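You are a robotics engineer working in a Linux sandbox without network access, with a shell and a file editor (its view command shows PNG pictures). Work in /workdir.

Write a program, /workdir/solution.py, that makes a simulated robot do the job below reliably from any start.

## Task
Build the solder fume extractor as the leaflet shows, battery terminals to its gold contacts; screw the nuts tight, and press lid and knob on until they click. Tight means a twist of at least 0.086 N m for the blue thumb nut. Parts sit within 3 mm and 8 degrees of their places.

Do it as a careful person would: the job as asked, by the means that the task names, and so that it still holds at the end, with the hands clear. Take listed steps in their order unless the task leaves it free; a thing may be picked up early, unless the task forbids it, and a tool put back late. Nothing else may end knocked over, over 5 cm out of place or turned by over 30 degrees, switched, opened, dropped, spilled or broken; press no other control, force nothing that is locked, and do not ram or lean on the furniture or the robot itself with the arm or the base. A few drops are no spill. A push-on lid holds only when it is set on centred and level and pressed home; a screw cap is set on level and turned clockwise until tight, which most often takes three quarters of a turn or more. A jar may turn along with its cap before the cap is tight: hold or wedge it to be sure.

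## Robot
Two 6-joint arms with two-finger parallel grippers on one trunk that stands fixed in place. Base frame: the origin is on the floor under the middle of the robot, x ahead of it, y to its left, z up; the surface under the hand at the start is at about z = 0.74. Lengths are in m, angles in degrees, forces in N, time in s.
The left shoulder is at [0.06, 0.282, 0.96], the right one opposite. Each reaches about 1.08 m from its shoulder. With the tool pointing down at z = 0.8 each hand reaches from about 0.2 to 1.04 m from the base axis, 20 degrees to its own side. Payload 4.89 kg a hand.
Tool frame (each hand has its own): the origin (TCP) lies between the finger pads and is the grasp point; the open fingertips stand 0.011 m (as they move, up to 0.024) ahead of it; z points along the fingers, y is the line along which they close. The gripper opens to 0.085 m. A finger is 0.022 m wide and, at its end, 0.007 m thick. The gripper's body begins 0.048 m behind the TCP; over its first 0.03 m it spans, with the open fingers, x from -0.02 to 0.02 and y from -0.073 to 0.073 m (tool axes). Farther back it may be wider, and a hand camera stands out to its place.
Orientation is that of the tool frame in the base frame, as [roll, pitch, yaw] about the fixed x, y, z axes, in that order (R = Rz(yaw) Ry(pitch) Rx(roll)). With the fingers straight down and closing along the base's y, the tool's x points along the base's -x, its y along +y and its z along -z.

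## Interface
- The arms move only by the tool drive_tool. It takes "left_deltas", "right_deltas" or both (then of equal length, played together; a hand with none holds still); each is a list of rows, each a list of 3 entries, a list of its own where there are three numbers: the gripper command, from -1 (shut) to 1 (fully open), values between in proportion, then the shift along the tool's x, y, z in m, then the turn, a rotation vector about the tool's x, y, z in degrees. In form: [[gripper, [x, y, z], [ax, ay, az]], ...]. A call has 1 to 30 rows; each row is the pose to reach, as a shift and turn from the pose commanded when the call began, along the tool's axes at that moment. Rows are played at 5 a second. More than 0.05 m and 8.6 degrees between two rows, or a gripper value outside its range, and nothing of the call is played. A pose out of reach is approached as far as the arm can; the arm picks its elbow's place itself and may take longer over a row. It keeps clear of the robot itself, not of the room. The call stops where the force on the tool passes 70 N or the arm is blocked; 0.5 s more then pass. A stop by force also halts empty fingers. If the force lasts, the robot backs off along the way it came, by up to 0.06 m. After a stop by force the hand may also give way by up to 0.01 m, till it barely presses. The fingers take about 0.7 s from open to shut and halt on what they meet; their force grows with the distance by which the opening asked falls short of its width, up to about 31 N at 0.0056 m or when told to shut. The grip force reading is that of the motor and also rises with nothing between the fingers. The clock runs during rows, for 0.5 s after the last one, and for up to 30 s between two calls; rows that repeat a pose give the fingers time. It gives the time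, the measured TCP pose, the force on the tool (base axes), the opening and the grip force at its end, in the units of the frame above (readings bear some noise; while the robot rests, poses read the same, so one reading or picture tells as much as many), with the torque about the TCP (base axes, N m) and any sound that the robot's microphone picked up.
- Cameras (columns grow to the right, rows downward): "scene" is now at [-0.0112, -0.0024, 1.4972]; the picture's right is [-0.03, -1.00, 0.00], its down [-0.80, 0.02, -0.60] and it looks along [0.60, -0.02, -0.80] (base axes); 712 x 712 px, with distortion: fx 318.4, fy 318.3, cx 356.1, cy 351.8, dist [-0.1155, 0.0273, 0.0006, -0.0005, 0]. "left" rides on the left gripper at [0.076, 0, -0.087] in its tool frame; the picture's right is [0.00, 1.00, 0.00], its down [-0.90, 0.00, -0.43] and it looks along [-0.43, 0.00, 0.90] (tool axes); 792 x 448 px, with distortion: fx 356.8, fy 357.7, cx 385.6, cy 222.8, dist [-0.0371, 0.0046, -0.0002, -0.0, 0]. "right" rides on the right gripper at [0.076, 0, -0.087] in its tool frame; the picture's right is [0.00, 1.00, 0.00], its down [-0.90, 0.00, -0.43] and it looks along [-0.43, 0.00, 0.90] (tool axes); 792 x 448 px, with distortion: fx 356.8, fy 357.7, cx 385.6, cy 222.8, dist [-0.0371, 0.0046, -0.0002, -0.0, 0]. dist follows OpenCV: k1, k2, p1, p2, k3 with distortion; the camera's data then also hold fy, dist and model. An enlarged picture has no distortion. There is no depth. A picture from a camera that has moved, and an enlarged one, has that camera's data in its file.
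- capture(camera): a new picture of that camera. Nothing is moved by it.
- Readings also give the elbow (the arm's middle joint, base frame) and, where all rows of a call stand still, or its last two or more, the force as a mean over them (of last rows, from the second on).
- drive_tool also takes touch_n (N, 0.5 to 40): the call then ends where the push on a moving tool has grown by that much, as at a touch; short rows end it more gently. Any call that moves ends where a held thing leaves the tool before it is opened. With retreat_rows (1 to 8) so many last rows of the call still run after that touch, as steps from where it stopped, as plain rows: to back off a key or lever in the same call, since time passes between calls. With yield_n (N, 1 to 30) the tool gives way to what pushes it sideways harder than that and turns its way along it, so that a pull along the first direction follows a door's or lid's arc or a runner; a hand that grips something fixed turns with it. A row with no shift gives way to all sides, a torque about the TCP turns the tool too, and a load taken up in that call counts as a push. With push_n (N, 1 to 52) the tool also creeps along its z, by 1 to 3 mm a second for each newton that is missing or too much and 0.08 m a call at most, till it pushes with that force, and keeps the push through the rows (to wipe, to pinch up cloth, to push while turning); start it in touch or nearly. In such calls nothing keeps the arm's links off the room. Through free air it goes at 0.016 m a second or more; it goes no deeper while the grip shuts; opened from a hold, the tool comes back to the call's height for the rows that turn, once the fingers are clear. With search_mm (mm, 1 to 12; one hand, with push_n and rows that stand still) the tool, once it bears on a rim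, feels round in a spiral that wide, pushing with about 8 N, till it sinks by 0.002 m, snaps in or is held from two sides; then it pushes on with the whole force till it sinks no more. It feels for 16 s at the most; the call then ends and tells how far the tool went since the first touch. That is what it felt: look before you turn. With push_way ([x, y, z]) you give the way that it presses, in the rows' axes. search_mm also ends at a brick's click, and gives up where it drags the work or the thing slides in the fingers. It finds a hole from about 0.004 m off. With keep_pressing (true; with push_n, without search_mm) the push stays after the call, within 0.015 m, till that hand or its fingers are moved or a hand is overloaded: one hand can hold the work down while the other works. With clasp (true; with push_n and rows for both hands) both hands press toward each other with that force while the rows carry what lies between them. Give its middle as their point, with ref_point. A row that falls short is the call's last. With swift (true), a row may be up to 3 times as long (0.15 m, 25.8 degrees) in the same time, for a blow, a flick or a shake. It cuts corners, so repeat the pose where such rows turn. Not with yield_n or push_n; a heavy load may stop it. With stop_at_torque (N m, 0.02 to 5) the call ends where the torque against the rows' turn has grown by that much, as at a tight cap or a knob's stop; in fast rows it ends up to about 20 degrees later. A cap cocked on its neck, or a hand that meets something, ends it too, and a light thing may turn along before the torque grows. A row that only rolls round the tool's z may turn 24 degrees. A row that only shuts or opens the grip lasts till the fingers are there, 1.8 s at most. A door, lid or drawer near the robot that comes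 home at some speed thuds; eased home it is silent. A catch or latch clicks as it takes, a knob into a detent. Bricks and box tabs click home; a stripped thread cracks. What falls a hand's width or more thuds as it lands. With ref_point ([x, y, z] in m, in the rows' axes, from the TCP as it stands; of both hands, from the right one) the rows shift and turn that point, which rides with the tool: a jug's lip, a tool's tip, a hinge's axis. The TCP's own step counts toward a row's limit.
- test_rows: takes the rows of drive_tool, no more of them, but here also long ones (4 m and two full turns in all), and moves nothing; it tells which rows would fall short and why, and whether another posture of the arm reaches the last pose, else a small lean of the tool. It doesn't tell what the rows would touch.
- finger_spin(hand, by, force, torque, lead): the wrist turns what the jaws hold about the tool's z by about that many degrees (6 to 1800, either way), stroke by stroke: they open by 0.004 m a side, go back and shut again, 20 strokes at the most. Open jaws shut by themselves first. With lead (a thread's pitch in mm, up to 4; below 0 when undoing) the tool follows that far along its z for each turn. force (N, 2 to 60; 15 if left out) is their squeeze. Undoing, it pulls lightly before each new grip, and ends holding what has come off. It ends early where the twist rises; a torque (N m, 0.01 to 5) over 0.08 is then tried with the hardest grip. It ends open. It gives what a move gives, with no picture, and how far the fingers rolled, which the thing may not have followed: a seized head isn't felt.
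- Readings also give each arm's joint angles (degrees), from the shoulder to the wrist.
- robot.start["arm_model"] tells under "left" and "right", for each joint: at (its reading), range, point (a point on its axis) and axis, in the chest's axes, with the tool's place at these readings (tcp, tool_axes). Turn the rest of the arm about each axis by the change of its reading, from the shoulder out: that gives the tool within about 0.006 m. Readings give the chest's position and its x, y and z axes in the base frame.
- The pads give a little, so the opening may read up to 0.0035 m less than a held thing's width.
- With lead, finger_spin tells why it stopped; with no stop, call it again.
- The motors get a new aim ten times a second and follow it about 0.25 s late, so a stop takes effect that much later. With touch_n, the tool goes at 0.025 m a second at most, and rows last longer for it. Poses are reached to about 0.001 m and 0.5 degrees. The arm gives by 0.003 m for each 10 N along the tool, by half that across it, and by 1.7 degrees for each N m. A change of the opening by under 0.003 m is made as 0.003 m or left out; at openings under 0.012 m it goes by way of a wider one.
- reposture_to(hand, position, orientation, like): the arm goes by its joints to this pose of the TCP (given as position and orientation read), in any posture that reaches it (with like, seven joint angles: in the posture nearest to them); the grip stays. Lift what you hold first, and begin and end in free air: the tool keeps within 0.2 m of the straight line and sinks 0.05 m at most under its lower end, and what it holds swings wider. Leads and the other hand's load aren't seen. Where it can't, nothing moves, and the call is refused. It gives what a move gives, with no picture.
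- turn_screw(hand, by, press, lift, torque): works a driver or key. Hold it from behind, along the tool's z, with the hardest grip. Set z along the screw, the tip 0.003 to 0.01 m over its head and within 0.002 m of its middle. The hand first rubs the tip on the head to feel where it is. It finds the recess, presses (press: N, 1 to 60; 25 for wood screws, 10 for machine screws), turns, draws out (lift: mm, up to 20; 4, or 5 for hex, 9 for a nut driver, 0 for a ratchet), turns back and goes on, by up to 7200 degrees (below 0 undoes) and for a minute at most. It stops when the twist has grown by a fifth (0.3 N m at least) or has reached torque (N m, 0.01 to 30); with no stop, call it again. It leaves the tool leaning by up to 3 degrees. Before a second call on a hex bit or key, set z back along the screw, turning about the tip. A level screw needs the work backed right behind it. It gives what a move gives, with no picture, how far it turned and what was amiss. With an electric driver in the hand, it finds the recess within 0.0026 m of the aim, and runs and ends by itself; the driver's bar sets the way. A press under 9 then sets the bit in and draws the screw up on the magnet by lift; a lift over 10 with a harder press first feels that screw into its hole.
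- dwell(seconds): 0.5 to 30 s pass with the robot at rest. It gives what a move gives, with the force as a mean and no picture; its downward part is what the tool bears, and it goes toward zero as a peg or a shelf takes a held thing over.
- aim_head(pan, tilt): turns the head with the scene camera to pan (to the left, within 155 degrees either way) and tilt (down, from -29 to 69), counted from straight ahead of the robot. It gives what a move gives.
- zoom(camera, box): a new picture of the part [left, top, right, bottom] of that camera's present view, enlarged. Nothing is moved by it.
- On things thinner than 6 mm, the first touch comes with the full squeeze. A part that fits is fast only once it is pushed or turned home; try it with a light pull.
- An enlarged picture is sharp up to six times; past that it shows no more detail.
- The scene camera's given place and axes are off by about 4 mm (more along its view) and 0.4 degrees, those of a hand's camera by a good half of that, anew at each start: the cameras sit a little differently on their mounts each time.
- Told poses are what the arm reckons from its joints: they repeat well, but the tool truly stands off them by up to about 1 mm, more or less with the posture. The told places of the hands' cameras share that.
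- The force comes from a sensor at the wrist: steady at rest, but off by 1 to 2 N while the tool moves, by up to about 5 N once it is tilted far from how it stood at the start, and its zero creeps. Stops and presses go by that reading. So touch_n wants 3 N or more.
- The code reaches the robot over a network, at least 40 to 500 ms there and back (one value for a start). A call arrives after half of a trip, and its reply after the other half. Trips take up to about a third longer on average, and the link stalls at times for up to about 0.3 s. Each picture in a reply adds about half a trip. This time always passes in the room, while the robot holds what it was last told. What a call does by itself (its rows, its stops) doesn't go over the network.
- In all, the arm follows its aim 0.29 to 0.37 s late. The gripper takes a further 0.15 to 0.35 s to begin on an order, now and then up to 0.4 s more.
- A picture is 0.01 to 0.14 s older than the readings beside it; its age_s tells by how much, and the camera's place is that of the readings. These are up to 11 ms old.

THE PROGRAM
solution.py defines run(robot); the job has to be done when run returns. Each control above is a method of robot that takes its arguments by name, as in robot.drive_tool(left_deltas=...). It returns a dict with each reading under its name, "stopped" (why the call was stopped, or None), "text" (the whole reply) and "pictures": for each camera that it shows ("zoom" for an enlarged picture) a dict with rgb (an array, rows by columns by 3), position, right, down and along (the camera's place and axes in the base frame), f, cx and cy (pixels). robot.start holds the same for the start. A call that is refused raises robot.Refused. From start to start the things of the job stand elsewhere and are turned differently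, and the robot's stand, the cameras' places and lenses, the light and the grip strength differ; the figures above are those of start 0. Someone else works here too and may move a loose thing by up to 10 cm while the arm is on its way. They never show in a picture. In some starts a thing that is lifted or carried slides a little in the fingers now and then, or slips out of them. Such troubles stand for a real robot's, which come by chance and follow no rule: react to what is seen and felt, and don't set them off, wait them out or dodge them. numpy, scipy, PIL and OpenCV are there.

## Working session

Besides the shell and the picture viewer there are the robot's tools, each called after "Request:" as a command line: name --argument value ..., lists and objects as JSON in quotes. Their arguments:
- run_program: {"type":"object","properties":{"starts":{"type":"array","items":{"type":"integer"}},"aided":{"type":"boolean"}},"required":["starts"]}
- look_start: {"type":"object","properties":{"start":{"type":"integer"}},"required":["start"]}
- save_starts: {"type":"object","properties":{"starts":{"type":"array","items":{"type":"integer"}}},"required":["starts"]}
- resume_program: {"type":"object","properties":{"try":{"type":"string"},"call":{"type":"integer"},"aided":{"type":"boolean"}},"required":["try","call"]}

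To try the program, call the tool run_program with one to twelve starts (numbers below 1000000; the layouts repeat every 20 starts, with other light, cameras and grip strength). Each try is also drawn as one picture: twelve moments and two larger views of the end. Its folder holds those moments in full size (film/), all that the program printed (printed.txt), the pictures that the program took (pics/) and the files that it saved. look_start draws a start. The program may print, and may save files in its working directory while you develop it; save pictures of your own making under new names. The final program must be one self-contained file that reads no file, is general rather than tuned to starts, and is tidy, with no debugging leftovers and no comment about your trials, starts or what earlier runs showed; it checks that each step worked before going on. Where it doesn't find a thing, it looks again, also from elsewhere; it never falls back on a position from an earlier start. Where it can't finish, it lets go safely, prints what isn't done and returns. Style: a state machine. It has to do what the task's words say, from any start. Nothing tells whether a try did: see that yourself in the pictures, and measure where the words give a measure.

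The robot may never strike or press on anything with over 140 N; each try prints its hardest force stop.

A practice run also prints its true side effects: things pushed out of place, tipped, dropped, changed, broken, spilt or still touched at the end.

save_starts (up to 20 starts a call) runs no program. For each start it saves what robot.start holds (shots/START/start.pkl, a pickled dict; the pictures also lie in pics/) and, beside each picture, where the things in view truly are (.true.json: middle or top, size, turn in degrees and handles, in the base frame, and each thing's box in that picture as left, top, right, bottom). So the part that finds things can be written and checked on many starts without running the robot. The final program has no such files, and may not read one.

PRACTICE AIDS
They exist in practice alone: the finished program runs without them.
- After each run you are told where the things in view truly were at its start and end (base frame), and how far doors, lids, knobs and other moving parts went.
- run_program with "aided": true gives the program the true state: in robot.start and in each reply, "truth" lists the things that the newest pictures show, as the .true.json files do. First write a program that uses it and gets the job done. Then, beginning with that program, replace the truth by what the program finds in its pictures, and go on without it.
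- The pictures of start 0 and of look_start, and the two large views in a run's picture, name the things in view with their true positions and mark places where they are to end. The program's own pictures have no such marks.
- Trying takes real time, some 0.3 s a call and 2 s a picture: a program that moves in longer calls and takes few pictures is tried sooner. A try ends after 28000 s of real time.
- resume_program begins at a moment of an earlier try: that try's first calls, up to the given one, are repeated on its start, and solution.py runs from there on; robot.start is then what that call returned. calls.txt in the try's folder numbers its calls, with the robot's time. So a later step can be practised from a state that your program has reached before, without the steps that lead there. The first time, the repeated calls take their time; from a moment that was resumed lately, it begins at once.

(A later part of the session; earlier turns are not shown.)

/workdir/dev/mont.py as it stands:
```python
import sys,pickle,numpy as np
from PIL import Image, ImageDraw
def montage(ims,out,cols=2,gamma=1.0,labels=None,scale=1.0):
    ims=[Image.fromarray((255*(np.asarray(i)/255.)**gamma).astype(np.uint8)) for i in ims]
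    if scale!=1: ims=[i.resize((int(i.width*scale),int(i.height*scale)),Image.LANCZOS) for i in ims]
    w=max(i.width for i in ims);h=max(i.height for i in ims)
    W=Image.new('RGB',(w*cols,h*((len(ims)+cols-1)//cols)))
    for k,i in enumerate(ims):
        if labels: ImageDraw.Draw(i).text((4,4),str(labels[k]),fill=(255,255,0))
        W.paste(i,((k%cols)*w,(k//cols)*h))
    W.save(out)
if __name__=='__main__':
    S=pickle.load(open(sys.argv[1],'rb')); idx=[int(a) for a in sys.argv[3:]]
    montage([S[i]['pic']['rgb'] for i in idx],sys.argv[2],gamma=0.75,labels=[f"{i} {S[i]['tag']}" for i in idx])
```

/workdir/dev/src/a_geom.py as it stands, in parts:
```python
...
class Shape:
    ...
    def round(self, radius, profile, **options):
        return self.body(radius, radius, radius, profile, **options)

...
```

Request:
run_program --starts '[20,21,22,23,24,25,26,27,28,29,30,31]' --aided true

```text
start 20: the program ran to its end; ended at 47 s after 35 calls; force stops 0; side effects: none; picture: runs/007_start20/film.png
truly, at the start (base frame, m): extractor base middle [0.57, -0.04, 0.787], turned -37.0 degrees; carbon filter middle [0.657, -0.213, 0.752], turned -86.0 degrees; dust filter middle [0.662, -0.295, 0.751], turned -86.0 degrees; fan duct middle [0.547, 0.239, 0.76], turned -90.0 degrees; extractor fan middle [0.547, 0.145, 0.756], turned -90.0 degrees; finger guard middle [0.651, 0.239, 0.75], turned -90.0 degrees; nine volt battery middle [0.55, -0.21, 0.752], turned -86.0 degrees; battery lid middle [0.555, -0.274, 0.754], turned -86.0 degrees; speed knob middle [0.559, -0.336, 0.752], turned -86.0 degrees; blue thumb nut middle [0.622, 0.173, 0.754], turned -90.0 degrees; blue thumb nut middle [0.672, 0.173, 0.754], turned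 -90.0 degrees; blue thumb nut middle [0.622, 0.123, 0.754], turned -90.0 degrees; blue thumb nut middle [0.672, 0.123, 0.754], turned -90.0 degrees; filter parts tray middle [0.602, -0.269, 0.746], turned -86.0 degrees; fan parts tray middle [0.599, 0.192, 0.746], turned -90.0 degrees; fume extractor leaflet middle [0.849, 0.035, 0.873], turned -88.0 degrees
truly, at the end (base frame, m): extractor base middle [0.57, -0.04, 0.787], turned -37.0 degrees; carbon filter middle [0.657, -0.213, 0.752], turned -86.0 degrees; dust filter middle [0.662, -0.295, 0.751], turned -86.0 degrees; fan duct middle [0.547, 0.239, 0.76], turned -90.0 degrees; extractor fan middle [0.547, 0.145, 0.756], turned -90.0 degrees; finger guard middle [0.651, 0.239, 0.75], turned -90.0 degrees; nine volt battery middle [0.55, -0.21, 0.752], turned -86.0 degrees; battery lid middle [0.555, -0.274, 0.754], turned -86.0 degrees; speed knob middle [0.559, -0.336, 0.752], turned -86.0 degrees; blue thumb nut middle [0.622, 0.173, 0.754], turned -90.0 degrees; blue thumb nut middle [0.672, 0.173, 0.754], turned -90.0 degrees; blue thumb nut middle [0.622, 0.123, 0.754], turned -90.0 degrees; blue thumb nut middle [0.672, 0.123, 0.754], turned -90.0 degrees; filter parts tray middle [0.602, -0.269, 0.746], turned -86.0 degrees; fan parts tray middle [0.599, 0.192, 0.746], turned -90.0 degrees; orange workshop t-shirt middle [0.609, -0.539, 0.776], its own corners (two of the hem, then the upper outer ends) [[0.613, -0.458, 0.742], [0.632, -0.534, 0.741], [0.511, -0.555, 0.741], [0.682, -0.478, 0.743]], the middle of its top edge [0.557, -0.629, 0.742], 17% lying open
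['stopped', 'text', 'time', 'left_position', 'left_orientation', 'left_contact_force', 'left_ft_torque', 'left_opening', 'left_grip_force', 'left_joint angles', 'left_elbow', 'right_position', 'right_orientation', 'right_contact_force', 'right_ft_torque', 'right_opening', 'right_grip_force', 'right_joint angles', 'right_elbow', 'chest position', 'chest axes', 'head pan, tilt', 'truth', 'pictures'] None

start 21: the program ran to its end; ended at 49 s after 35 calls; force stops 0; side effects: none; picture: runs/007_start21/film.png
truly, at the start (base frame, m): extractor base middle [0.566, -0.036, 0.787], turned 131.0 degrees; carbon filter middle [0.657, -0.2, 0.752], turned -90.0 degrees; dust filter middle [0.657, -0.282, 0.751], turned -90.0 degrees; fan duct middle [0.547, 0.239, 0.76], turned -90.0 degrees; extractor fan middle [0.547, 0.145, 0.756], turned -90.0 degrees; finger guard middle [0.651, 0.239, 0.75], turned -90.0 degrees; nine volt battery middle [0.551, -0.19, 0.752], turned -90.0 degrees; battery lid middle [0.551, -0.254, 0.754], turned -90.0 degrees; speed knob middle [0.551, -0.316, 0.752], turned -90.0 degrees; blue thumb nut middle [0.622, 0.173, 0.754], turned -90.0 degrees; blue thumb nut middle [0.672, 0.173, 0.754], turned -90.0 degrees; blue thumb nut middle [0.622, 0.123, 0.754], turned -90.0 degrees; blue thumb nut middle [0.672, 0.123, 0.754], turned -90.0 degrees; filter parts tray middle [0.599, -0.252, 0.746], turned -90.0 degrees; fan parts tray middle [0.599, 0.192, 0.746], turned -90.0 degrees
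truly, at the end (base frame, m): extractor base middle [0.566, -0.036, 0.787], turned 131.0 degrees; carbon filter middle [0.657, -0.2, 0.752], turned -90.0 degrees; dust filter middle [0.657, -0.282, 0.751], turned -90.0 degrees; fan duct middle [0.547, 0.239, 0.76], turned -90.0 degrees; extractor fan middle [0.547, 0.145, 0.756], turned -90.0 degrees; finger guard middle [0.651, 0.239, 0.75], turned -90.0 degrees; nine volt battery middle [0.551, -0.19, 0.752], turned -90.0 degrees; battery lid middle [0.551, -0.254, 0.754], turned -90.0 degrees; speed knob middle [0.551, -0.316, 0.752], turned -90.0 degrees; blue thumb nut middle [0.622, 0.173, 0.754], turned -90.0 degrees; blue thumb nut middle [0.672, 0.173, 0.754], turned -90.0 degrees; blue thumb nut middle [0.622, 0.123, 0.754], turned -90.0 degrees; blue thumb nut middle [0.672, 0.123, 0.754], turned -90.0 degrees; filter parts tray middle [0.599, -0.252, 0.746], turned -90.0 degrees; fan parts tray middle [0.599, 0.192, 0.746], turned -90.0 degrees; orange workshop t-shirt middle [0.609, -0.539, 0.776], its own corners (two of the hem, then the upper outer ends) [[0.613, -0.458, 0.742], [0.632, -0.534, 0.741], [0.511, -0.555, 0.741], [0.682, -0.478, 0.743]], the middle of its top edge [0.557, -0.629, 0.742], 17% lying open
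['stopped', 'text', 'time', 'left_position', 'left_orientation', 'left_contact_force', 'left_ft_torque', 'left_opening', 'left_grip_force', 'left_joint angles', 'left_elbow', 'right_position', 'right_orientation', 'right_contact_force', 'right_ft_torque', 'right_opening', 'right_grip_force', 'right_joint angles', 'right_elbow', 'chest position', 'chest axes', 'head pan, tilt', 'truth', 'pictures'] None

start 22: the program ran to its end; ended at 62 s after 35 calls; force stops 0; side effects: none; picture: runs/007_start22/film.png
truly, at the start (base frame, m): extractor base middle [0.666, 0.017, 0.787], turned 153.0 degrees; carbon filter middle [0.755, -0.151, 0.752], turned -90.0 degrees; dust filter middle [0.755, -0.233, 0.751], turned -90.0 degrees; fan duct middle [0.647, 0.289, 0.76], turned -90.0 degrees; extractor fan middle [0.647, 0.195, 0.756], turned -90.0 degrees; finger guard middle [0.751, 0.289, 0.75], turned -90.0 degrees; nine volt battery middle [0.649, -0.141, 0.752], turned -90.0 degrees; battery lid middle [0.649, -0.205, 0.754], turned -90.0 degrees; speed knob middle [0.649, -0.267, 0.752], turned -90.0 degrees; blue thumb nut middle [0.722, 0.223, 0.754], turned -90.0 degrees; blue thumb nut middle [0.772, 0.223, 0.754], turned -90.0 degrees; blue thumb nut middle [0.722, 0.173, 0.754], turned -90.0 degrees; blue thumb nut middle [0.772, 0.173, 0.754], turned -90.0 degrees; filter parts tray middle [0.697, -0.203, 0.746], turned -90.0 degrees; fan parts tray middle [0.699, 0.242, 0.746], turned -90.0 degrees
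truly, at the end (base frame, m): extractor base middle [0.666, 0.017, 0.787], turned 153.0 degrees; carbon filter middle [0.755, -0.151, 0.752], turned -90.0 degrees; dust filter middle [0.755, -0.233, 0.751], turned -90.0 degrees; fan duct middle [0.647, 0.289, 0.76], turned -90.0 degrees; extractor fan middle [0.647, 0.195, 0.756], turned -90.0 degrees; finger guard middle [0.751, 0.289, 0.75], turned -90.0 degrees; nine volt battery middle [0.649, -0.141, 0.752], turned -90.0 degrees; battery lid middle [0.649, -0.205, 0.754], turned -90.0 degrees; speed knob middle [0.649, -0.267, 0.752], turned -90.0 degrees; blue thumb nut middle [0.722, 0.223, 0.754], turned -90.0 degrees; blue thumb nut middle [0.772, 0.223, 0.754], turned -90.0 degrees; blue thumb nut middle [0.722, 0.173, 0.754], turned -90.0 degrees; blue thumb nut middle [0.772, 0.173, 0.754], turned -90.0 degrees; fan parts tray middle [0.699, 0.242, 0.746], turned -90.0 degrees; orange workshop t-shirt middle [0.709, -0.489, 0.776], its own corners (two of the hem, then the upper outer ends) [[0.713, -0.408, 0.742], [0.732, -0.484, 0.741], [0.611, -0.505, 0.741], [0.782, -0.428, 0.743]], the middle of its top edge [0.657, -0.579, 0.742], 17% lying open; filter parts tray middle [0.697, -0.203, 0.746], turned -90.0 degrees
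['stopped', 'text', 'time', 'left_position', 'left_orientation', 'left_contact_force', 'left_ft_torque', 'left_opening', 'left_grip_force', 'left_joint angles', 'left_elbow', 'right_position', 'right_orientation', 'right_contact_force', 'right_ft_torque', 'right_opening', 'right_grip_force', 'right_joint angles', 'right_elbow', 'chest position', 'chest axes', 'head pan, tilt', 'truth', 'pictures'] None

start 23: the program ran to its end; ended at 47 s after 35 calls; force stops 0; side effects: none; picture: runs/007_start23/film.png
truly, at the start (base frame, m): extractor base middle [0.61, 0.011, 0.787], turned -15.0 degrees; carbon filter middle [0.657, -0.2, 0.752], turned -90.0 degrees; dust filter middle [0.657, -0.282, 0.751], turned -90.0 degrees; fan duct middle [0.547, 0.239, 0.76], turned -90.0 degrees; extractor fan middle [0.547, 0.145, 0.756], turned -90.0 degrees; finger guard middle [0.651, 0.239, 0.75], turned -90.0 degrees; nine volt battery middle [0.551, -0.19, 0.752], turned -90.0 degrees; battery lid middle [0.59, -0.246, 0.754], turned 97.0 degrees; speed knob middle [0.551, -0.316, 0.752], turned -90.0 degrees; blue thumb nut middle [0.622, 0.173, 0.754], turned -90.0 degrees; blue thumb nut middle [0.672, 0.173, 0.754], turned -90.0 degrees; blue thumb nut middle [0.622, 0.123, 0.754], turned -90.0 degrees; blue thumb nut middle [0.672, 0.123, 0.754], turned -90.0 degrees; filter parts tray middle [0.599, -0.252, 0.746], turned -90.0 degrees; fan parts tray middle [0.599, 0.192, 0.746], turned -90.0 degrees; fume extractor leaflet middle [0.876, -0.036, 0.873], turned -88.0 degrees
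truly, at the end (base frame, m): extractor base middle [0.61, 0.011, 0.787], turned -15.0 degrees; carbon filter middle [0.657, -0.2, 0.752], turned -90.0 degrees; dust filter middle [0.657, -0.282, 0.751], turned -90.0 degrees; fan duct middle [0.547, 0.239, 0.76], turned -90.0 degrees; extractor fan middle [0.547, 0.145, 0.756], turned -90.0 degrees; finger guard middle [0.651, 0.239, 0.75], turned -90.0 degrees; nine volt battery middle [0.551, -0.19, 0.752], turned -90.0 degrees; battery lid middle [0.59, -0.246, 0.754], turned 97.0 degrees; speed knob middle [0.551, -0.316, 0.752], turned -90.0 degrees; blue thumb nut middle [0.622, 0.173, 0.754], turned -90.0 degrees; blue thumb nut middle [0.672, 0.173, 0.754], turned -90.0 degrees; blue thumb nut middle [0.622, 0.123, 0.754], turned -90.0 degrees; blue thumb nut middle [0.672, 0.123, 0.754], turned -90.0 degrees; filter parts tray middle [0.599, -0.252, 0.746], turned -90.0 degrees; fan parts tray middle [0.599, 0.192, 0.746], turned -90.0 degrees; orange workshop t-shirt middle [0.609, -0.539, 0.776], its own corners (two of the hem, then the upper outer ends) [[0.613, -0.458, 0.742], [0.632, -0.534, 0.741], [0.511, -0.555, 0.741], [0.682, -0.478, 0.743]], the middle of its top edge [0.557, -0.629, 0.742], 17% lying open
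['stopped', 'text', 'time', 'left_position', 'left_orientation', 'left_contact_force', 'left_ft_torque', 'left_opening', 'left_grip_force', 'left_joint angles', 'left_elbow', 'right_position', 'right_orientation', 'right_contact_force', 'right_ft_torque', 'right_opening', 'right_grip_force', 'right_joint angles', 'right_elbow', 'chest position', 'chest axes', 'head pan, tilt', 'truth', 'pictures'] None

start 24: the program ran to its end; ended at 60 s after 35 calls; force stops 0; side effects: none; picture: runs/007_start24/film.png
truly, at the start (base frame, m): extractor base middle [0.627, -0.042, 0.787], turned 6.0 degrees; carbon filter middle [0.662, -0.241, 0.752], turned -92.0 degrees; dust filter middle [0.66, -0.323, 0.751], turned -92.0 degrees; fan duct middle [0.559, 0.247, 0.76], turned -94.0 degrees; extractor fan middle [0.552, 0.154, 0.756], turned -94.0 degrees; finger guard middle [0.663, 0.239, 0.75], turned -94.0 degrees; nine volt battery middle [0.557, -0.227, 0.752], turned -92.0 degrees; battery lid middle [0.573, -0.298, 0.754], turned 130.0 degrees; speed knob middle [0.552, -0.353, 0.752], turned -92.0 degrees; blue thumb nut middle [0.629, 0.176, 0.754], turned -94.0 degrees; blue thumb nut middle [0.678, 0.172, 0.754], turned -94.0 degrees; blue thumb nut middle [0.625, 0.126, 0.754], turned -94.0 degrees; blue thumb nut middle [0.675, 0.122, 0.754], turned -94.0 degrees; fan parts tray middle [0.607, 0.196, 0.746], turned -94.0 degrees; filter parts tray middle [0.603, -0.291, 0.746], turned -92.0 degrees; orange workshop t-shirt middle [0.609, -0.539, 0.776], its own corners (two of the hem, then the upper outer ends) [[0.613, -0.458, 0.742], [0.632, -0.534, 0.741], [0.511, -0.555, 0.741], [0.682, -0.478, 0.743]], the middle of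 its top edge [0.557, -0.629, 0.742], 17% lying open
truly, at the end (base frame, m): extractor base middle [0.627, -0.042, 0.787], turned 6.0 degrees; carbon filter middle [0.662, -0.241, 0.752], turned -92.0 degrees; dust filter middle [0.66, -0.323, 0.751], turned -92.0 degrees; fan duct middle [0.559, 0.247, 0.76], turned -94.0 degrees; extractor fan middle [0.552, 0.154, 0.756], turned -94.0 degrees; finger guard middle [0.663, 0.239, 0.75], turned -94.0 degrees; nine volt battery middle [0.557, -0.227, 0.752], turned -92.0 degrees; battery lid middle [0.573, -0.298, 0.754], turned 130.0 degrees; speed knob middle [0.552, -0.353, 0.752], turned -92.0 degrees; blue thumb nut middle [0.629, 0.176, 0.754], turned -94.0 degrees; blue thumb nut middle [0.678, 0.172, 0.754], turned -94.0 degrees; blue thumb nut middle [0.625, 0.126, 0.754], turned -94.0 degrees; blue thumb nut middle [0.675, 0.122, 0.754], turned -94.0 degrees; filter parts tray middle [0.603, -0.291, 0.746], turned -92.0 degrees; fan parts tray middle [0.607, 0.196, 0.746], turned -94.0 degrees; orange workshop t-shirt middle [0.609, -0.539, 0.776], its own corners (two of the hem, then the upper outer ends) [[0.613, -0.458, 0.742], [0.632, -0.534, 0.741], [0.511, -0.555, 0.741], [0.682, -0.478, 0.743]], the middle of its top edge [0.557, -0.629, 0.742], 17% lying open
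['stopped', 'text', 'time', 'left_position', 'left_orientation', 'left_contact_force', 'left_ft_torque', 'left_opening', 'left_grip_force', 'left_joint angles', 'left_elbow', 'right_position', 'right_orientation', 'right_contact_force', 'right_ft_torque', 'right_opening', 'right_grip_force', 'right_joint angles', 'right_elbow', 'chest position', 'chest axes', 'head pan, tilt', 'truth', 'pictures'] None

start 25: the program ran to its end; ended at 49 s after 35 calls; force stops 0; side effects: none; picture: runs/007_start25/film.png
truly, at the start (base frame, m): extractor base middle [0.555, -0.053, 0.787], turned -22.0 degrees; carbon filter middle [0.657, -0.2, 0.752], turned -90.0 degrees; dust filter middle [0.657, -0.282, 0.751], turned -90.0 degrees; fan duct middle [0.547, 0.239, 0.76], turned -90.0 degrees; extractor fan middle [0.547, 0.145, 0.756], turned -90.0 degrees; finger guard middle [0.651, 0.239, 0.75], turned -90.0 degrees; nine volt battery middle [0.551, -0.19, 0.752], turned -90.0 degrees; battery lid middle [0.588, -0.26, 0.754], turned -112.0 degrees; speed knob middle [0.551, -0.316, 0.752], turned -90.0 degrees; blue thumb nut middle [0.622, 0.173, 0.754], turned -90.0 degrees; blue thumb nut middle [0.672, 0.173, 0.754], turned -90.0 degrees; blue thumb nut middle [0.622, 0.123, 0.754], turned -90.0 degrees; blue thumb nut middle [0.672, 0.123, 0.754], turned -90.0 degrees; filter parts tray middle [0.599, -0.252, 0.746], turned -90.0 degrees; fan parts tray middle [0.599, 0.192, 0.746], turned -90.0 degrees; orange workshop t-shirt middle [0.609, -0.539, 0.776], its own corners (two of the hem, then the upper outer ends) [[0.613, -0.458, 0.742], [0.632, -0.534, 0.741], [0.511, -0.555, 0.741], [0.682, -0.478, 0.743]], the middle of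 its top edge [0.557, -0.629, 0.742], 17% lying open
truly, at the end (base frame, m): extractor base middle [0.555, -0.053, 0.787], turned -22.0 degrees; carbon filter middle [0.657, -0.2, 0.752], turned -90.0 degrees; dust filter middle [0.657, -0.282, 0.751], turned -90.0 degrees; fan duct middle [0.547, 0.239, 0.76], turned -90.0 degrees; extractor fan middle [0.547, 0.145, 0.756], turned -90.0 degrees; finger guard middle [0.651, 0.239, 0.75], turned -90.0 degrees; nine volt battery middle [0.551, -0.19, 0.752], turned -90.0 degrees; battery lid middle [0.588, -0.26, 0.754], turned -112.0 degrees; speed knob middle [0.551, -0.316, 0.752], turned -90.0 degrees; blue thumb nut middle [0.622, 0.173, 0.754], turned -90.0 degrees; blue thumb nut middle [0.672, 0.173, 0.754], turned -90.0 degrees; blue thumb nut middle [0.622, 0.123, 0.754], turned -90.0 degrees; blue thumb nut middle [0.672, 0.123, 0.754], turned -90.0 degrees; filter parts tray middle [0.599, -0.252, 0.746], turned -90.0 degrees; fan parts tray middle [0.599, 0.192, 0.746], turned -90.0 degrees; orange workshop t-shirt middle [0.609, -0.539, 0.776], its own corners (two of the hem, then the upper outer ends) [[0.613, -0.458, 0.742], [0.632, -0.534, 0.741], [0.511, -0.555, 0.741], [0.682, -0.478, 0.743]], the middle of its top edge [0.557, -0.629, 0.742], 17% lying open
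['stopped', 'text', 'time', 'left_position', 'left_orientation', 'left_contact_force', 'left_ft_torque', 'left_opening', 'left_grip_force', 'left_joint angles', 'left_elbow', 'right_position', 'right_orientation', 'right_contact_force', 'right_ft_torque', 'right_opening', 'right_grip_force', 'right_joint angles', 'right_elbow', 'chest position', 'chest axes', 'head pan, tilt', 'truth', 'pictures'] None

start 26: the program ran to its end; ended at 59 s after 35 calls; force stops 0; side effects: none; picture: runs/007_start26/film.png
truly, at the start (base frame, m): extractor base middle [0.569, -0.074, 0.787], turned -154.0 degrees; carbon filter middle [0.664, -0.286, 0.752], turned -94.0 degrees; dust filter middle [0.659, -0.368, 0.751], turned -94.0 degrees; fan duct middle [0.549, 0.197, 0.76], turned -96.0 degrees; extractor fan middle [0.54, 0.104, 0.756], turned -96.0 degrees; finger guard middle [0.653, 0.187, 0.75], turned -96.0 degrees; nine volt battery middle [0.559, -0.269, 0.752], turned -94.0 degrees; battery lid middle [0.555, -0.333, 0.754], turned -94.0 degrees; speed knob middle [0.551, -0.395, 0.752], turned -94.0 degrees; blue thumb nut middle [0.617, 0.124, 0.754], turned -96.0 degrees; blue thumb nut middle [0.667, 0.119, 0.754], turned -96.0 degrees; blue thumb nut middle [0.612, 0.074, 0.754], turned -96.0 degrees; blue thumb nut middle [0.662, 0.069, 0.754], turned -96.0 degrees; fan parts tray middle [0.596, 0.145, 0.746], turned -96.0 degrees; filter parts tray middle [0.603, -0.334, 0.746], turned -94.0 degrees; fume extractor leaflet middle [0.854, -0.006, 0.873], turned -87.0 degrees
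truly, at the end (base frame, m): extractor base middle [0.569, -0.074, 0.787], turned -154.0 degrees; carbon filter middle [0.664, -0.286, 0.752], turned -94.0 degrees; dust filter middle [0.659, -0.368, 0.751], turned -94.0 degrees; fan duct middle [0.549, 0.197, 0.76], turned -96.0 degrees; extractor fan middle [0.54, 0.104, 0.756], turned -96.0 degrees; finger guard middle [0.653, 0.187, 0.75], turned -96.0 degrees; nine volt battery middle [0.559, -0.269, 0.752], turned -94.0 degrees; battery lid middle [0.555, -0.333, 0.754], turned -94.0 degrees; speed knob middle [0.551, -0.395, 0.752], turned -94.0 degrees; blue thumb nut middle [0.617, 0.124, 0.754], turned -96.0 degrees; blue thumb nut middle [0.667, 0.119, 0.754], turned -96.0 degrees; blue thumb nut middle [0.612, 0.074, 0.754], turned -96.0 degrees; blue thumb nut middle [0.662, 0.069, 0.754], turned -96.0 degrees; filter parts tray middle [0.603, -0.334, 0.746], turned -94.0 degrees; fan parts tray middle [0.596, 0.145, 0.746], turned -96.0 degrees; orange workshop t-shirt middle [0.609, -0.589, 0.776], its own corners (two of the hem, then the upper outer ends) [[0.613, -0.508, 0.742], [0.632, -0.584, 0.741], [0.511, -0.605, 0.741], [0.682, -0.528, 0.743]], the middle of its top edge [0.557, -0.679, 0.742], 17% lying open
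['stopped', 'text', 'time', 'left_position', 'left_orientation', 'left_contact_force', 'left_ft_torque', 'left_opening', 'left_grip_force', 'left_joint angles', 'left_elbow', 'right_position', 'right_orientation', 'right_contact_force', 'right_ft_torque', 'right_opening', 'right_grip_force', 'right_joint angles', 'right_elbow', 'chest position', 'chest axes', 'head pan, tilt', 'truth', 'pictures'] None

start 27: the program ran to its end; ended at 55 s after 35 calls; force stops 0; side effects: none; picture: runs/007_start27/film.png
truly, at the start (base frame, m): extractor base middle [0.62, -0.151, 0.787], turned 26.0 degrees; carbon filter middle [0.707, -0.344, 0.752], turned -98.0 degrees; dust filter middle [0.695, -0.425, 0.751], turned -98.0 degrees; fan duct middle [0.599, 0.136, 0.76], turned -89.0 degrees; extractor fan middle [0.601, 0.042, 0.756], turned -89.0 degrees; finger guard middle [0.703, 0.139, 0.75], turned -89.0 degrees; nine volt battery middle [0.642, -0.317, 0.752], turned -8.0 degrees; battery lid middle [0.595, -0.382, 0.754], turned -98.0 degrees; speed knob middle [0.586, -0.443, 0.752], turned -98.0 degrees; blue thumb nut middle [0.675, 0.072, 0.754], turned -89.0 degrees; blue thumb nut middle [0.725, 0.073, 0.754], turned -89.0 degrees; blue thumb nut middle [0.676, 0.022, 0.754], turned -89.0 degrees; blue thumb nut middle [0.726, 0.023, 0.754], turned -89.0 degrees; fan parts tray middle [0.652, 0.09, 0.746], turned -89.0 degrees; filter parts tray middle [0.642, -0.387, 0.746], turned -98.0 degrees; yellow plug middle [0.476, 0.535, 0.746], turned -90.0 degrees
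truly, at the end (base frame, m): extractor base middle [0.62, -0.151, 0.787], turned 26.0 degrees; carbon filter middle [0.707, -0.344, 0.752], turned -98.0 degrees; dust filter middle [0.695, -0.425, 0.751], turned -98.0 degrees; fan duct middle [0.599, 0.136, 0.76], turned -89.0 degrees; extractor fan middle [0.601, 0.042, 0.756], turned -89.0 degrees; finger guard middle [0.703, 0.139, 0.75], turned -89.0 degrees; nine volt battery middle [0.642, -0.317, 0.752], turned -8.0 degrees; battery lid middle [0.595, -0.382, 0.754], turned -98.0 degrees; speed knob middle [0.586, -0.443, 0.752], turned -98.0 degrees; blue thumb nut middle [0.675, 0.072, 0.754], turned -89.0 degrees; blue thumb nut middle [0.725, 0.073, 0.754], turned -89.0 degrees; blue thumb nut middle [0.676, 0.022, 0.754], turned -89.0 degrees; blue thumb nut middle [0.726, 0.023, 0.754], turned -89.0 degrees; filter parts tray middle [0.642, -0.387, 0.746], turned -98.0 degrees; yellow plug middle [0.476, 0.535, 0.746], turned -90.0 degrees; fan parts tray middle [0.652, 0.09, 0.746], turned -89.0 degrees
['stopped', 'text', 'time', 'left_position', 'left_orientation', 'left_contact_force', 'left_ft_torque', 'left_opening', 'left_grip_force', 'left_joint angles', 'left_elbow', 'right_position', 'right_orientation', 'right_contact_force', 'right_ft_torque', 'right_opening', 'right_grip_force', 'right_joint angles', 'right_elbow', 'chest position', 'chest axes', 'head pan, tilt', 'truth', 'pictures'] None

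start 28: the program ran to its end; ended at 46 s after 35 calls; force stops 0; side effects: none; picture: runs/007_start28/film.png
truly, at the start (base frame, m): extractor base middle [0.638, -0.022, 0.787], turned -87.0 degrees; carbon filter middle [0.661, -0.217, 0.752], turned -89.0 degrees; dust filter middle [0.662, -0.299, 0.751], turned -89.0 degrees; fan duct middle [0.547, 0.239, 0.76], turned -90.0 degrees; extractor fan middle [0.547, 0.145, 0.756], turned -90.0 degrees; finger guard middle [0.651, 0.239, 0.75], turned -90.0 degrees; nine volt battery middle [0.554, -0.208, 0.752], turned -89.0 degrees; battery lid middle [0.555, -0.272, 0.754], turned -89.0 degrees; speed knob middle [0.556, -0.334, 0.752], turned -89.0 degrees; blue thumb nut middle [0.622, 0.173, 0.754], turned -90.0 degrees; blue thumb nut middle [0.672, 0.173, 0.754], turned -90.0 degrees; blue thumb nut middle [0.622, 0.123, 0.754], turned -90.0 degrees; blue thumb nut middle [0.672, 0.123, 0.754], turned -90.0 degrees; filter parts tray middle [0.603, -0.27, 0.746], turned -89.0 degrees; fan parts tray middle [0.599, 0.192, 0.746], turned -90.0 degrees; fume extractor leaflet middle [0.843, -0.088, 0.873], turned -94.0 degrees
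truly, at the end (base frame, m): extractor base middle [0.638, -0.022, 0.787], turned -87.0 degrees; carbon filter middle [0.661, -0.217, 0.752], turned -89.0 degrees; dust filter middle [0.662, -0.299, 0.751], turned -89.0 degrees; fan duct middle [0.547, 0.239, 0.76], turned -90.0 degrees; extractor fan middle [0.547, 0.145, 0.756], turned -90.0 degrees; finger guard middle [0.651, 0.239, 0.75], turned -90.0 degrees; nine volt battery middle [0.554, -0.208, 0.752], turned -89.0 degrees; battery lid middle [0.555, -0.272, 0.754], turned -89.0 degrees; speed knob middle [0.556, -0.334, 0.752], turned -89.0 degrees; blue thumb nut middle [0.622, 0.173, 0.754], turned -90.0 degrees; blue thumb nut middle [0.672, 0.173, 0.754], turned -90.0 degrees; blue thumb nut middle [0.622, 0.123, 0.754], turned -90.0 degrees; blue thumb nut middle [0.672, 0.123, 0.754], turned -90.0 degrees; filter parts tray middle [0.603, -0.27, 0.746], turned -89.0 degrees; fan parts tray middle [0.599, 0.192, 0.746], turned -90.0 degrees; orange workshop t-shirt middle [0.609, -0.539, 0.776], its own corners (two of the hem, then the upper outer ends) [[0.613, -0.458, 0.742], [0.632, -0.534, 0.741], [0.511, -0.555, 0.741], [0.682, -0.478, 0.743]], the middle of its top edge [0.557, -0.629, 0.742], 17% lying open
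['stopped', 'text', 'time', 'left_position', 'left_orientation', 'left_contact_force', 'left_ft_torque', 'left_opening', 'left_grip_force', 'left_joint angles', 'left_elbow', 'right_position', 'right_orientation', 'right_contact_force', 'right_ft_torque', 'right_opening', 'right_grip_force', 'right_joint angles', 'right_elbow', 'chest position', 'chest axes', 'head pan, tilt', 'truth', 'pictures'] None

start 29: the program ran to its end; ended at 61 s after 35 calls; force stops 0; side effects: none; picture: runs/007_start29/film.png
truly, at the start (base frame, m): extractor base middle [0.66, -0.02, 0.787], turned -99.0 degrees; carbon filter middle [0.707, -0.2, 0.752], turned -90.0 degrees; dust filter middle [0.707, -0.282, 0.751], turned -90.0 degrees; fan duct middle [0.597, 0.239, 0.76], turned -90.0 degrees; extractor fan middle [0.597, 0.145, 0.756], turned -90.0 degrees; finger guard middle [0.701, 0.239, 0.75], turned -90.0 degrees; nine volt battery middle [0.615, -0.178, 0.752], turned 95.0 degrees; battery lid middle [0.601, -0.254, 0.754], turned -90.0 degrees; speed knob middle [0.601, -0.316, 0.752], turned -90.0 degrees; blue thumb nut middle [0.672, 0.173, 0.754], turned -90.0 degrees; blue thumb nut middle [0.722, 0.173, 0.754], turned -90.0 degrees; blue thumb nut middle [0.672, 0.123, 0.754], turned -90.0 degrees; blue thumb nut middle [0.722, 0.123, 0.754], turned -90.0 degrees; filter parts tray middle [0.649, -0.252, 0.746], turned -90.0 degrees; fume extractor leaflet middle [0.883, -0.038, 0.873], turned -88.0 degrees; fan parts tray middle [0.649, 0.192, 0.746], turned -90.0 degrees
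truly, at the end (base frame, m): extractor base middle [0.66, -0.02, 0.787], turned -99.0 degrees; carbon filter middle [0.707, -0.2, 0.752], turned -90.0 degrees; dust filter middle [0.707, -0.282, 0.751], turned -90.0 degrees; fan duct middle [0.597, 0.239, 0.76], turned -90.0 degrees; extractor fan middle [0.597, 0.145, 0.756], turned -90.0 degrees; finger guard middle [0.701, 0.239, 0.75], turned -90.0 degrees; nine volt battery middle [0.615, -0.178, 0.752], turned 95.0 degrees; battery lid middle [0.601, -0.254, 0.754], turned -90.0 degrees; speed knob middle [0.601, -0.316, 0.752], turned -90.0 degrees; blue thumb nut middle [0.672, 0.173, 0.754], turned -90.0 degrees; blue thumb nut middle [0.722, 0.173, 0.754], turned -90.0 degrees; blue thumb nut middle [0.672, 0.123, 0.754], turned -90.0 degrees; blue thumb nut middle [0.722, 0.123, 0.754], turned -90.0 degrees; filter parts tray middle [0.649, -0.252, 0.746], turned -90.0 degrees; fan parts tray middle [0.649, 0.192, 0.746], turned -90.0 degrees; orange workshop t-shirt middle [0.659, -0.539, 0.776], its own corners (two of the hem, then the upper outer ends) [[0.663, -0.458, 0.742], [0.682, -0.534, 0.741], [0.561, -0.555, 0.741], [0.732, -0.478, 0.743]], the middle of its top edge [0.607, -0.629, 0.742], 17% lying open
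['stopped', 'text', 'time', 'left_position', 'left_orientation', 'left_contact_force', 'left_ft_torque', 'left_opening', 'left_grip_force', 'left_joint angles', 'left_elbow', 'right_position', 'right_orientation', 'right_contact_force', 'right_ft_torque', 'right_opening', 'right_grip_force', 'right_joint angles', 'right_elbow', 'chest position', 'chest axes', 'head pan, tilt', 'truth', 'pictures'] None

start 30: the program ran to its end; ended at 50 s after 35 calls; force stops 0; side effects: none; picture: runs/007_start30/film.png
truly, at the start (base frame, m): extractor base middle [0.648, -0.034, 0.787], turned -165.0 degrees; carbon filter middle [0.712, -0.214, 0.752], turned -94.0 degrees; dust filter middle [0.706, -0.296, 0.751], turned -94.0 degrees; fan duct middle [0.597, 0.239, 0.76], turned -90.0 degrees; extractor fan middle [0.597, 0.145, 0.756], turned -90.0 degrees; finger guard middle [0.701, 0.239, 0.75], turned -90.0 degrees; nine volt battery middle [0.607, -0.196, 0.752], turned -94.0 degrees; battery lid middle [0.602, -0.26, 0.754], turned -94.0 degrees; speed knob middle [0.597, -0.322, 0.752], turned -94.0 degrees; blue thumb nut middle [0.672, 0.173, 0.754], turned -90.0 degrees; blue thumb nut middle [0.722, 0.173, 0.754], turned -90.0 degrees; blue thumb nut middle [0.672, 0.123, 0.754], turned -90.0 degrees; blue thumb nut middle [0.722, 0.123, 0.754], turned -90.0 degrees; filter parts tray middle [0.65, -0.262, 0.746], turned -94.0 degrees; fan parts tray middle [0.649, 0.192, 0.746], turned -90.0 degrees; yellow plug middle [0.477, 0.635, 0.746], turned -90.0 degrees
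truly, at the end (base frame, m): extractor base middle [0.648, -0.034, 0.787], turned -165.0 degrees; carbon filter middle [0.712, -0.214, 0.752], turned -94.0 degrees; dust filter middle [0.706, -0.296, 0.751], turned -94.0 degrees; fan duct middle [0.597, 0.239, 0.76], turned -90.0 degrees; extractor fan middle [0.597, 0.145, 0.756], turned -90.0 degrees; finger guard middle [0.701, 0.239, 0.75], turned -90.0 degrees; nine volt battery middle [0.607, -0.196, 0.752], turned -94.0 degrees; battery lid middle [0.602, -0.26, 0.754], turned -94.0 degrees; speed knob middle [0.597, -0.322, 0.752], turned -94.0 degrees; blue thumb nut middle [0.672, 0.173, 0.754], turned -90.0 degrees; blue thumb nut middle [0.722, 0.173, 0.754], turned -90.0 degrees; blue thumb nut middle [0.672, 0.123, 0.754], turned -90.0 degrees; blue thumb nut middle [0.722, 0.123, 0.754], turned -90.0 degrees; filter parts tray middle [0.65, -0.262, 0.746], turned -94.0 degrees; fan parts tray middle [0.649, 0.192, 0.746], turned -90.0 degrees; orange workshop t-shirt middle [0.659, -0.539, 0.776], its own corners (two of the hem, then the upper outer ends) [[0.663, -0.458, 0.742], [0.682, -0.534, 0.741], [0.561, -0.555, 0.741], [0.732, -0.478, 0.743]], the middle of its top edge [0.607, -0.629, 0.742], 17% lying open
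['stopped', 'text', 'time', 'left_position', 'left_orientation', 'left_contact_force', 'left_ft_torque', 'left_opening', 'left_grip_force', 'left_joint angles', 'left_elbow', 'right_position', 'right_orientation', 'right_contact_force', 'right_ft_torque', 'right_opening', 'right_grip_force', 'right_joint angles', 'right_elbow', 'chest position', 'chest axes', 'head pan, tilt', 'truth', 'pictures'] None

start 31: the program ran to its end; ended at 47 s after 35 calls; force stops 0; side effects: none; picture: runs/007_start31/film.png
truly, at the start (base frame, m): extractor base middle [0.663, -0.059, 0.787], turned -175.0 degrees; carbon filter middle [0.707, -0.25, 0.752], turned -90.0 degrees; dust filter middle [0.707, -0.332, 0.751], turned -90.0 degrees; fan duct middle [0.597, 0.189, 0.76], turned -90.0 degrees; extractor fan middle [0.597, 0.095, 0.756], turned -90.0 degrees; finger guard middle [0.701, 0.189, 0.75], turned -90.0 degrees; nine volt battery middle [0.642, -0.252, 0.752], turned -98.0 degrees; battery lid middle [0.601, -0.304, 0.754], turned -90.0 degrees; speed knob middle [0.601, -0.366, 0.752], turned -90.0 degrees; blue thumb nut middle [0.672, 0.123, 0.754], turned -90.0 degrees; blue thumb nut middle [0.722, 0.123, 0.754], turned -90.0 degrees; blue thumb nut middle [0.672, 0.073, 0.754], turned -90.0 degrees; blue thumb nut middle [0.722, 0.073, 0.754], turned -90.0 degrees; filter parts tray middle [0.649, -0.302, 0.746], turned -90.0 degrees; fan parts tray middle [0.649, 0.142, 0.746], turned -90.0 degrees; fume extractor leaflet middle [0.903, 0.012, 0.873], turned -87.0 degrees
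truly, at the end (base frame, m): extractor base middle [0.663, -0.059, 0.787], turned -175.0 degrees; carbon filter middle [0.707, -0.25, 0.752], turned -90.0 degrees; dust filter middle [0.707, -0.332, 0.751], turned -90.0 degrees; fan duct middle [0.597, 0.189, 0.76], turned -90.0 degrees; extractor fan middle [0.597, 0.095, 0.756], turned -90.0 degrees; finger guard middle [0.701, 0.189, 0.75], turned -90.0 degrees; nine volt battery middle [0.642, -0.252, 0.752], turned -98.0 degrees; battery lid middle [0.601, -0.304, 0.754], turned -90.0 degrees; speed knob middle [0.601, -0.366, 0.752], turned -90.0 degrees; blue thumb nut middle [0.672, 0.123, 0.754], turned -90.0 degrees; blue thumb nut middle [0.722, 0.123, 0.754], turned -90.0 degrees; blue thumb nut middle [0.672, 0.073, 0.754], turned -90.0 degrees; blue thumb nut middle [0.722, 0.073, 0.754], turned -90.0 degrees; filter parts tray middle [0.649, -0.302, 0.746], turned -90.0 degrees; fan parts tray middle [0.649, 0.142, 0.746], turned -90.0 degrees; yellow plug middle [0.477, 0.585, 0.746], turned -90.0 degrees
['stopped', 'text', 'time', 'left_position', 'left_orientation', 'left_contact_force', 'left_ft_torque', 'left_opening', 'left_grip_force', 'left_joint angles', 'left_elbow', 'right_position', 'right_orientation', 'right_contact_force', 'right_ft_torque', 'right_opening', 'right_grip_force', 'right_joint angles', 'right_elbow', 'chest position', 'chest axes', 'head pan, tilt', 'truth', 'pictures'] None
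```

```bash
cd /workdir; ls runs
```

```text
002_start0
003_start0
004_start0
004_start1
005_start0
006_start0
007_start20
007_start21
007_start22
007_start23
007_start24
007_start25
007_start26
007_start27
007_start28
007_start29
007_start30
007_start31
```

```bash
cd /workdir/dev; cat > g1.py <<'EOF'
import pickle,sys
from mont import montage
D={s:pickle.load(open(f'/workdir/runs/007_start{s}/shots.pkl','rb')) for s in range(20,32)}
montage([D[s]['shots'][5]['pic']['rgb'][180:530] for s in D],'v/all.png',cols=3,labels=list(D),scale=0.9)
montage([D[22]['shots'][k]['pic']['rgb'] for k in (1,2,3,4)],'v/tiles.png',cols=2,scale=0.9)
print([(s['tag'],round(s['pic']['f'])) for s in D[22]['shots']])
EOF
python3 g1.py
```

```text
[('scene', 383), ('tile', 1715), ('tile', 1797), ('tile', 1796), ('tile', 1622), ('all', 659), ('tray', 518), ('calib', 580), ('calib', 814), ('calib', 572), ('calib', 575), ('calib', 459), ('tray', 519), ('calib', 580), ('calib', 812), ('calib', 569), ('calib', 578), ('calib', 460)]
```

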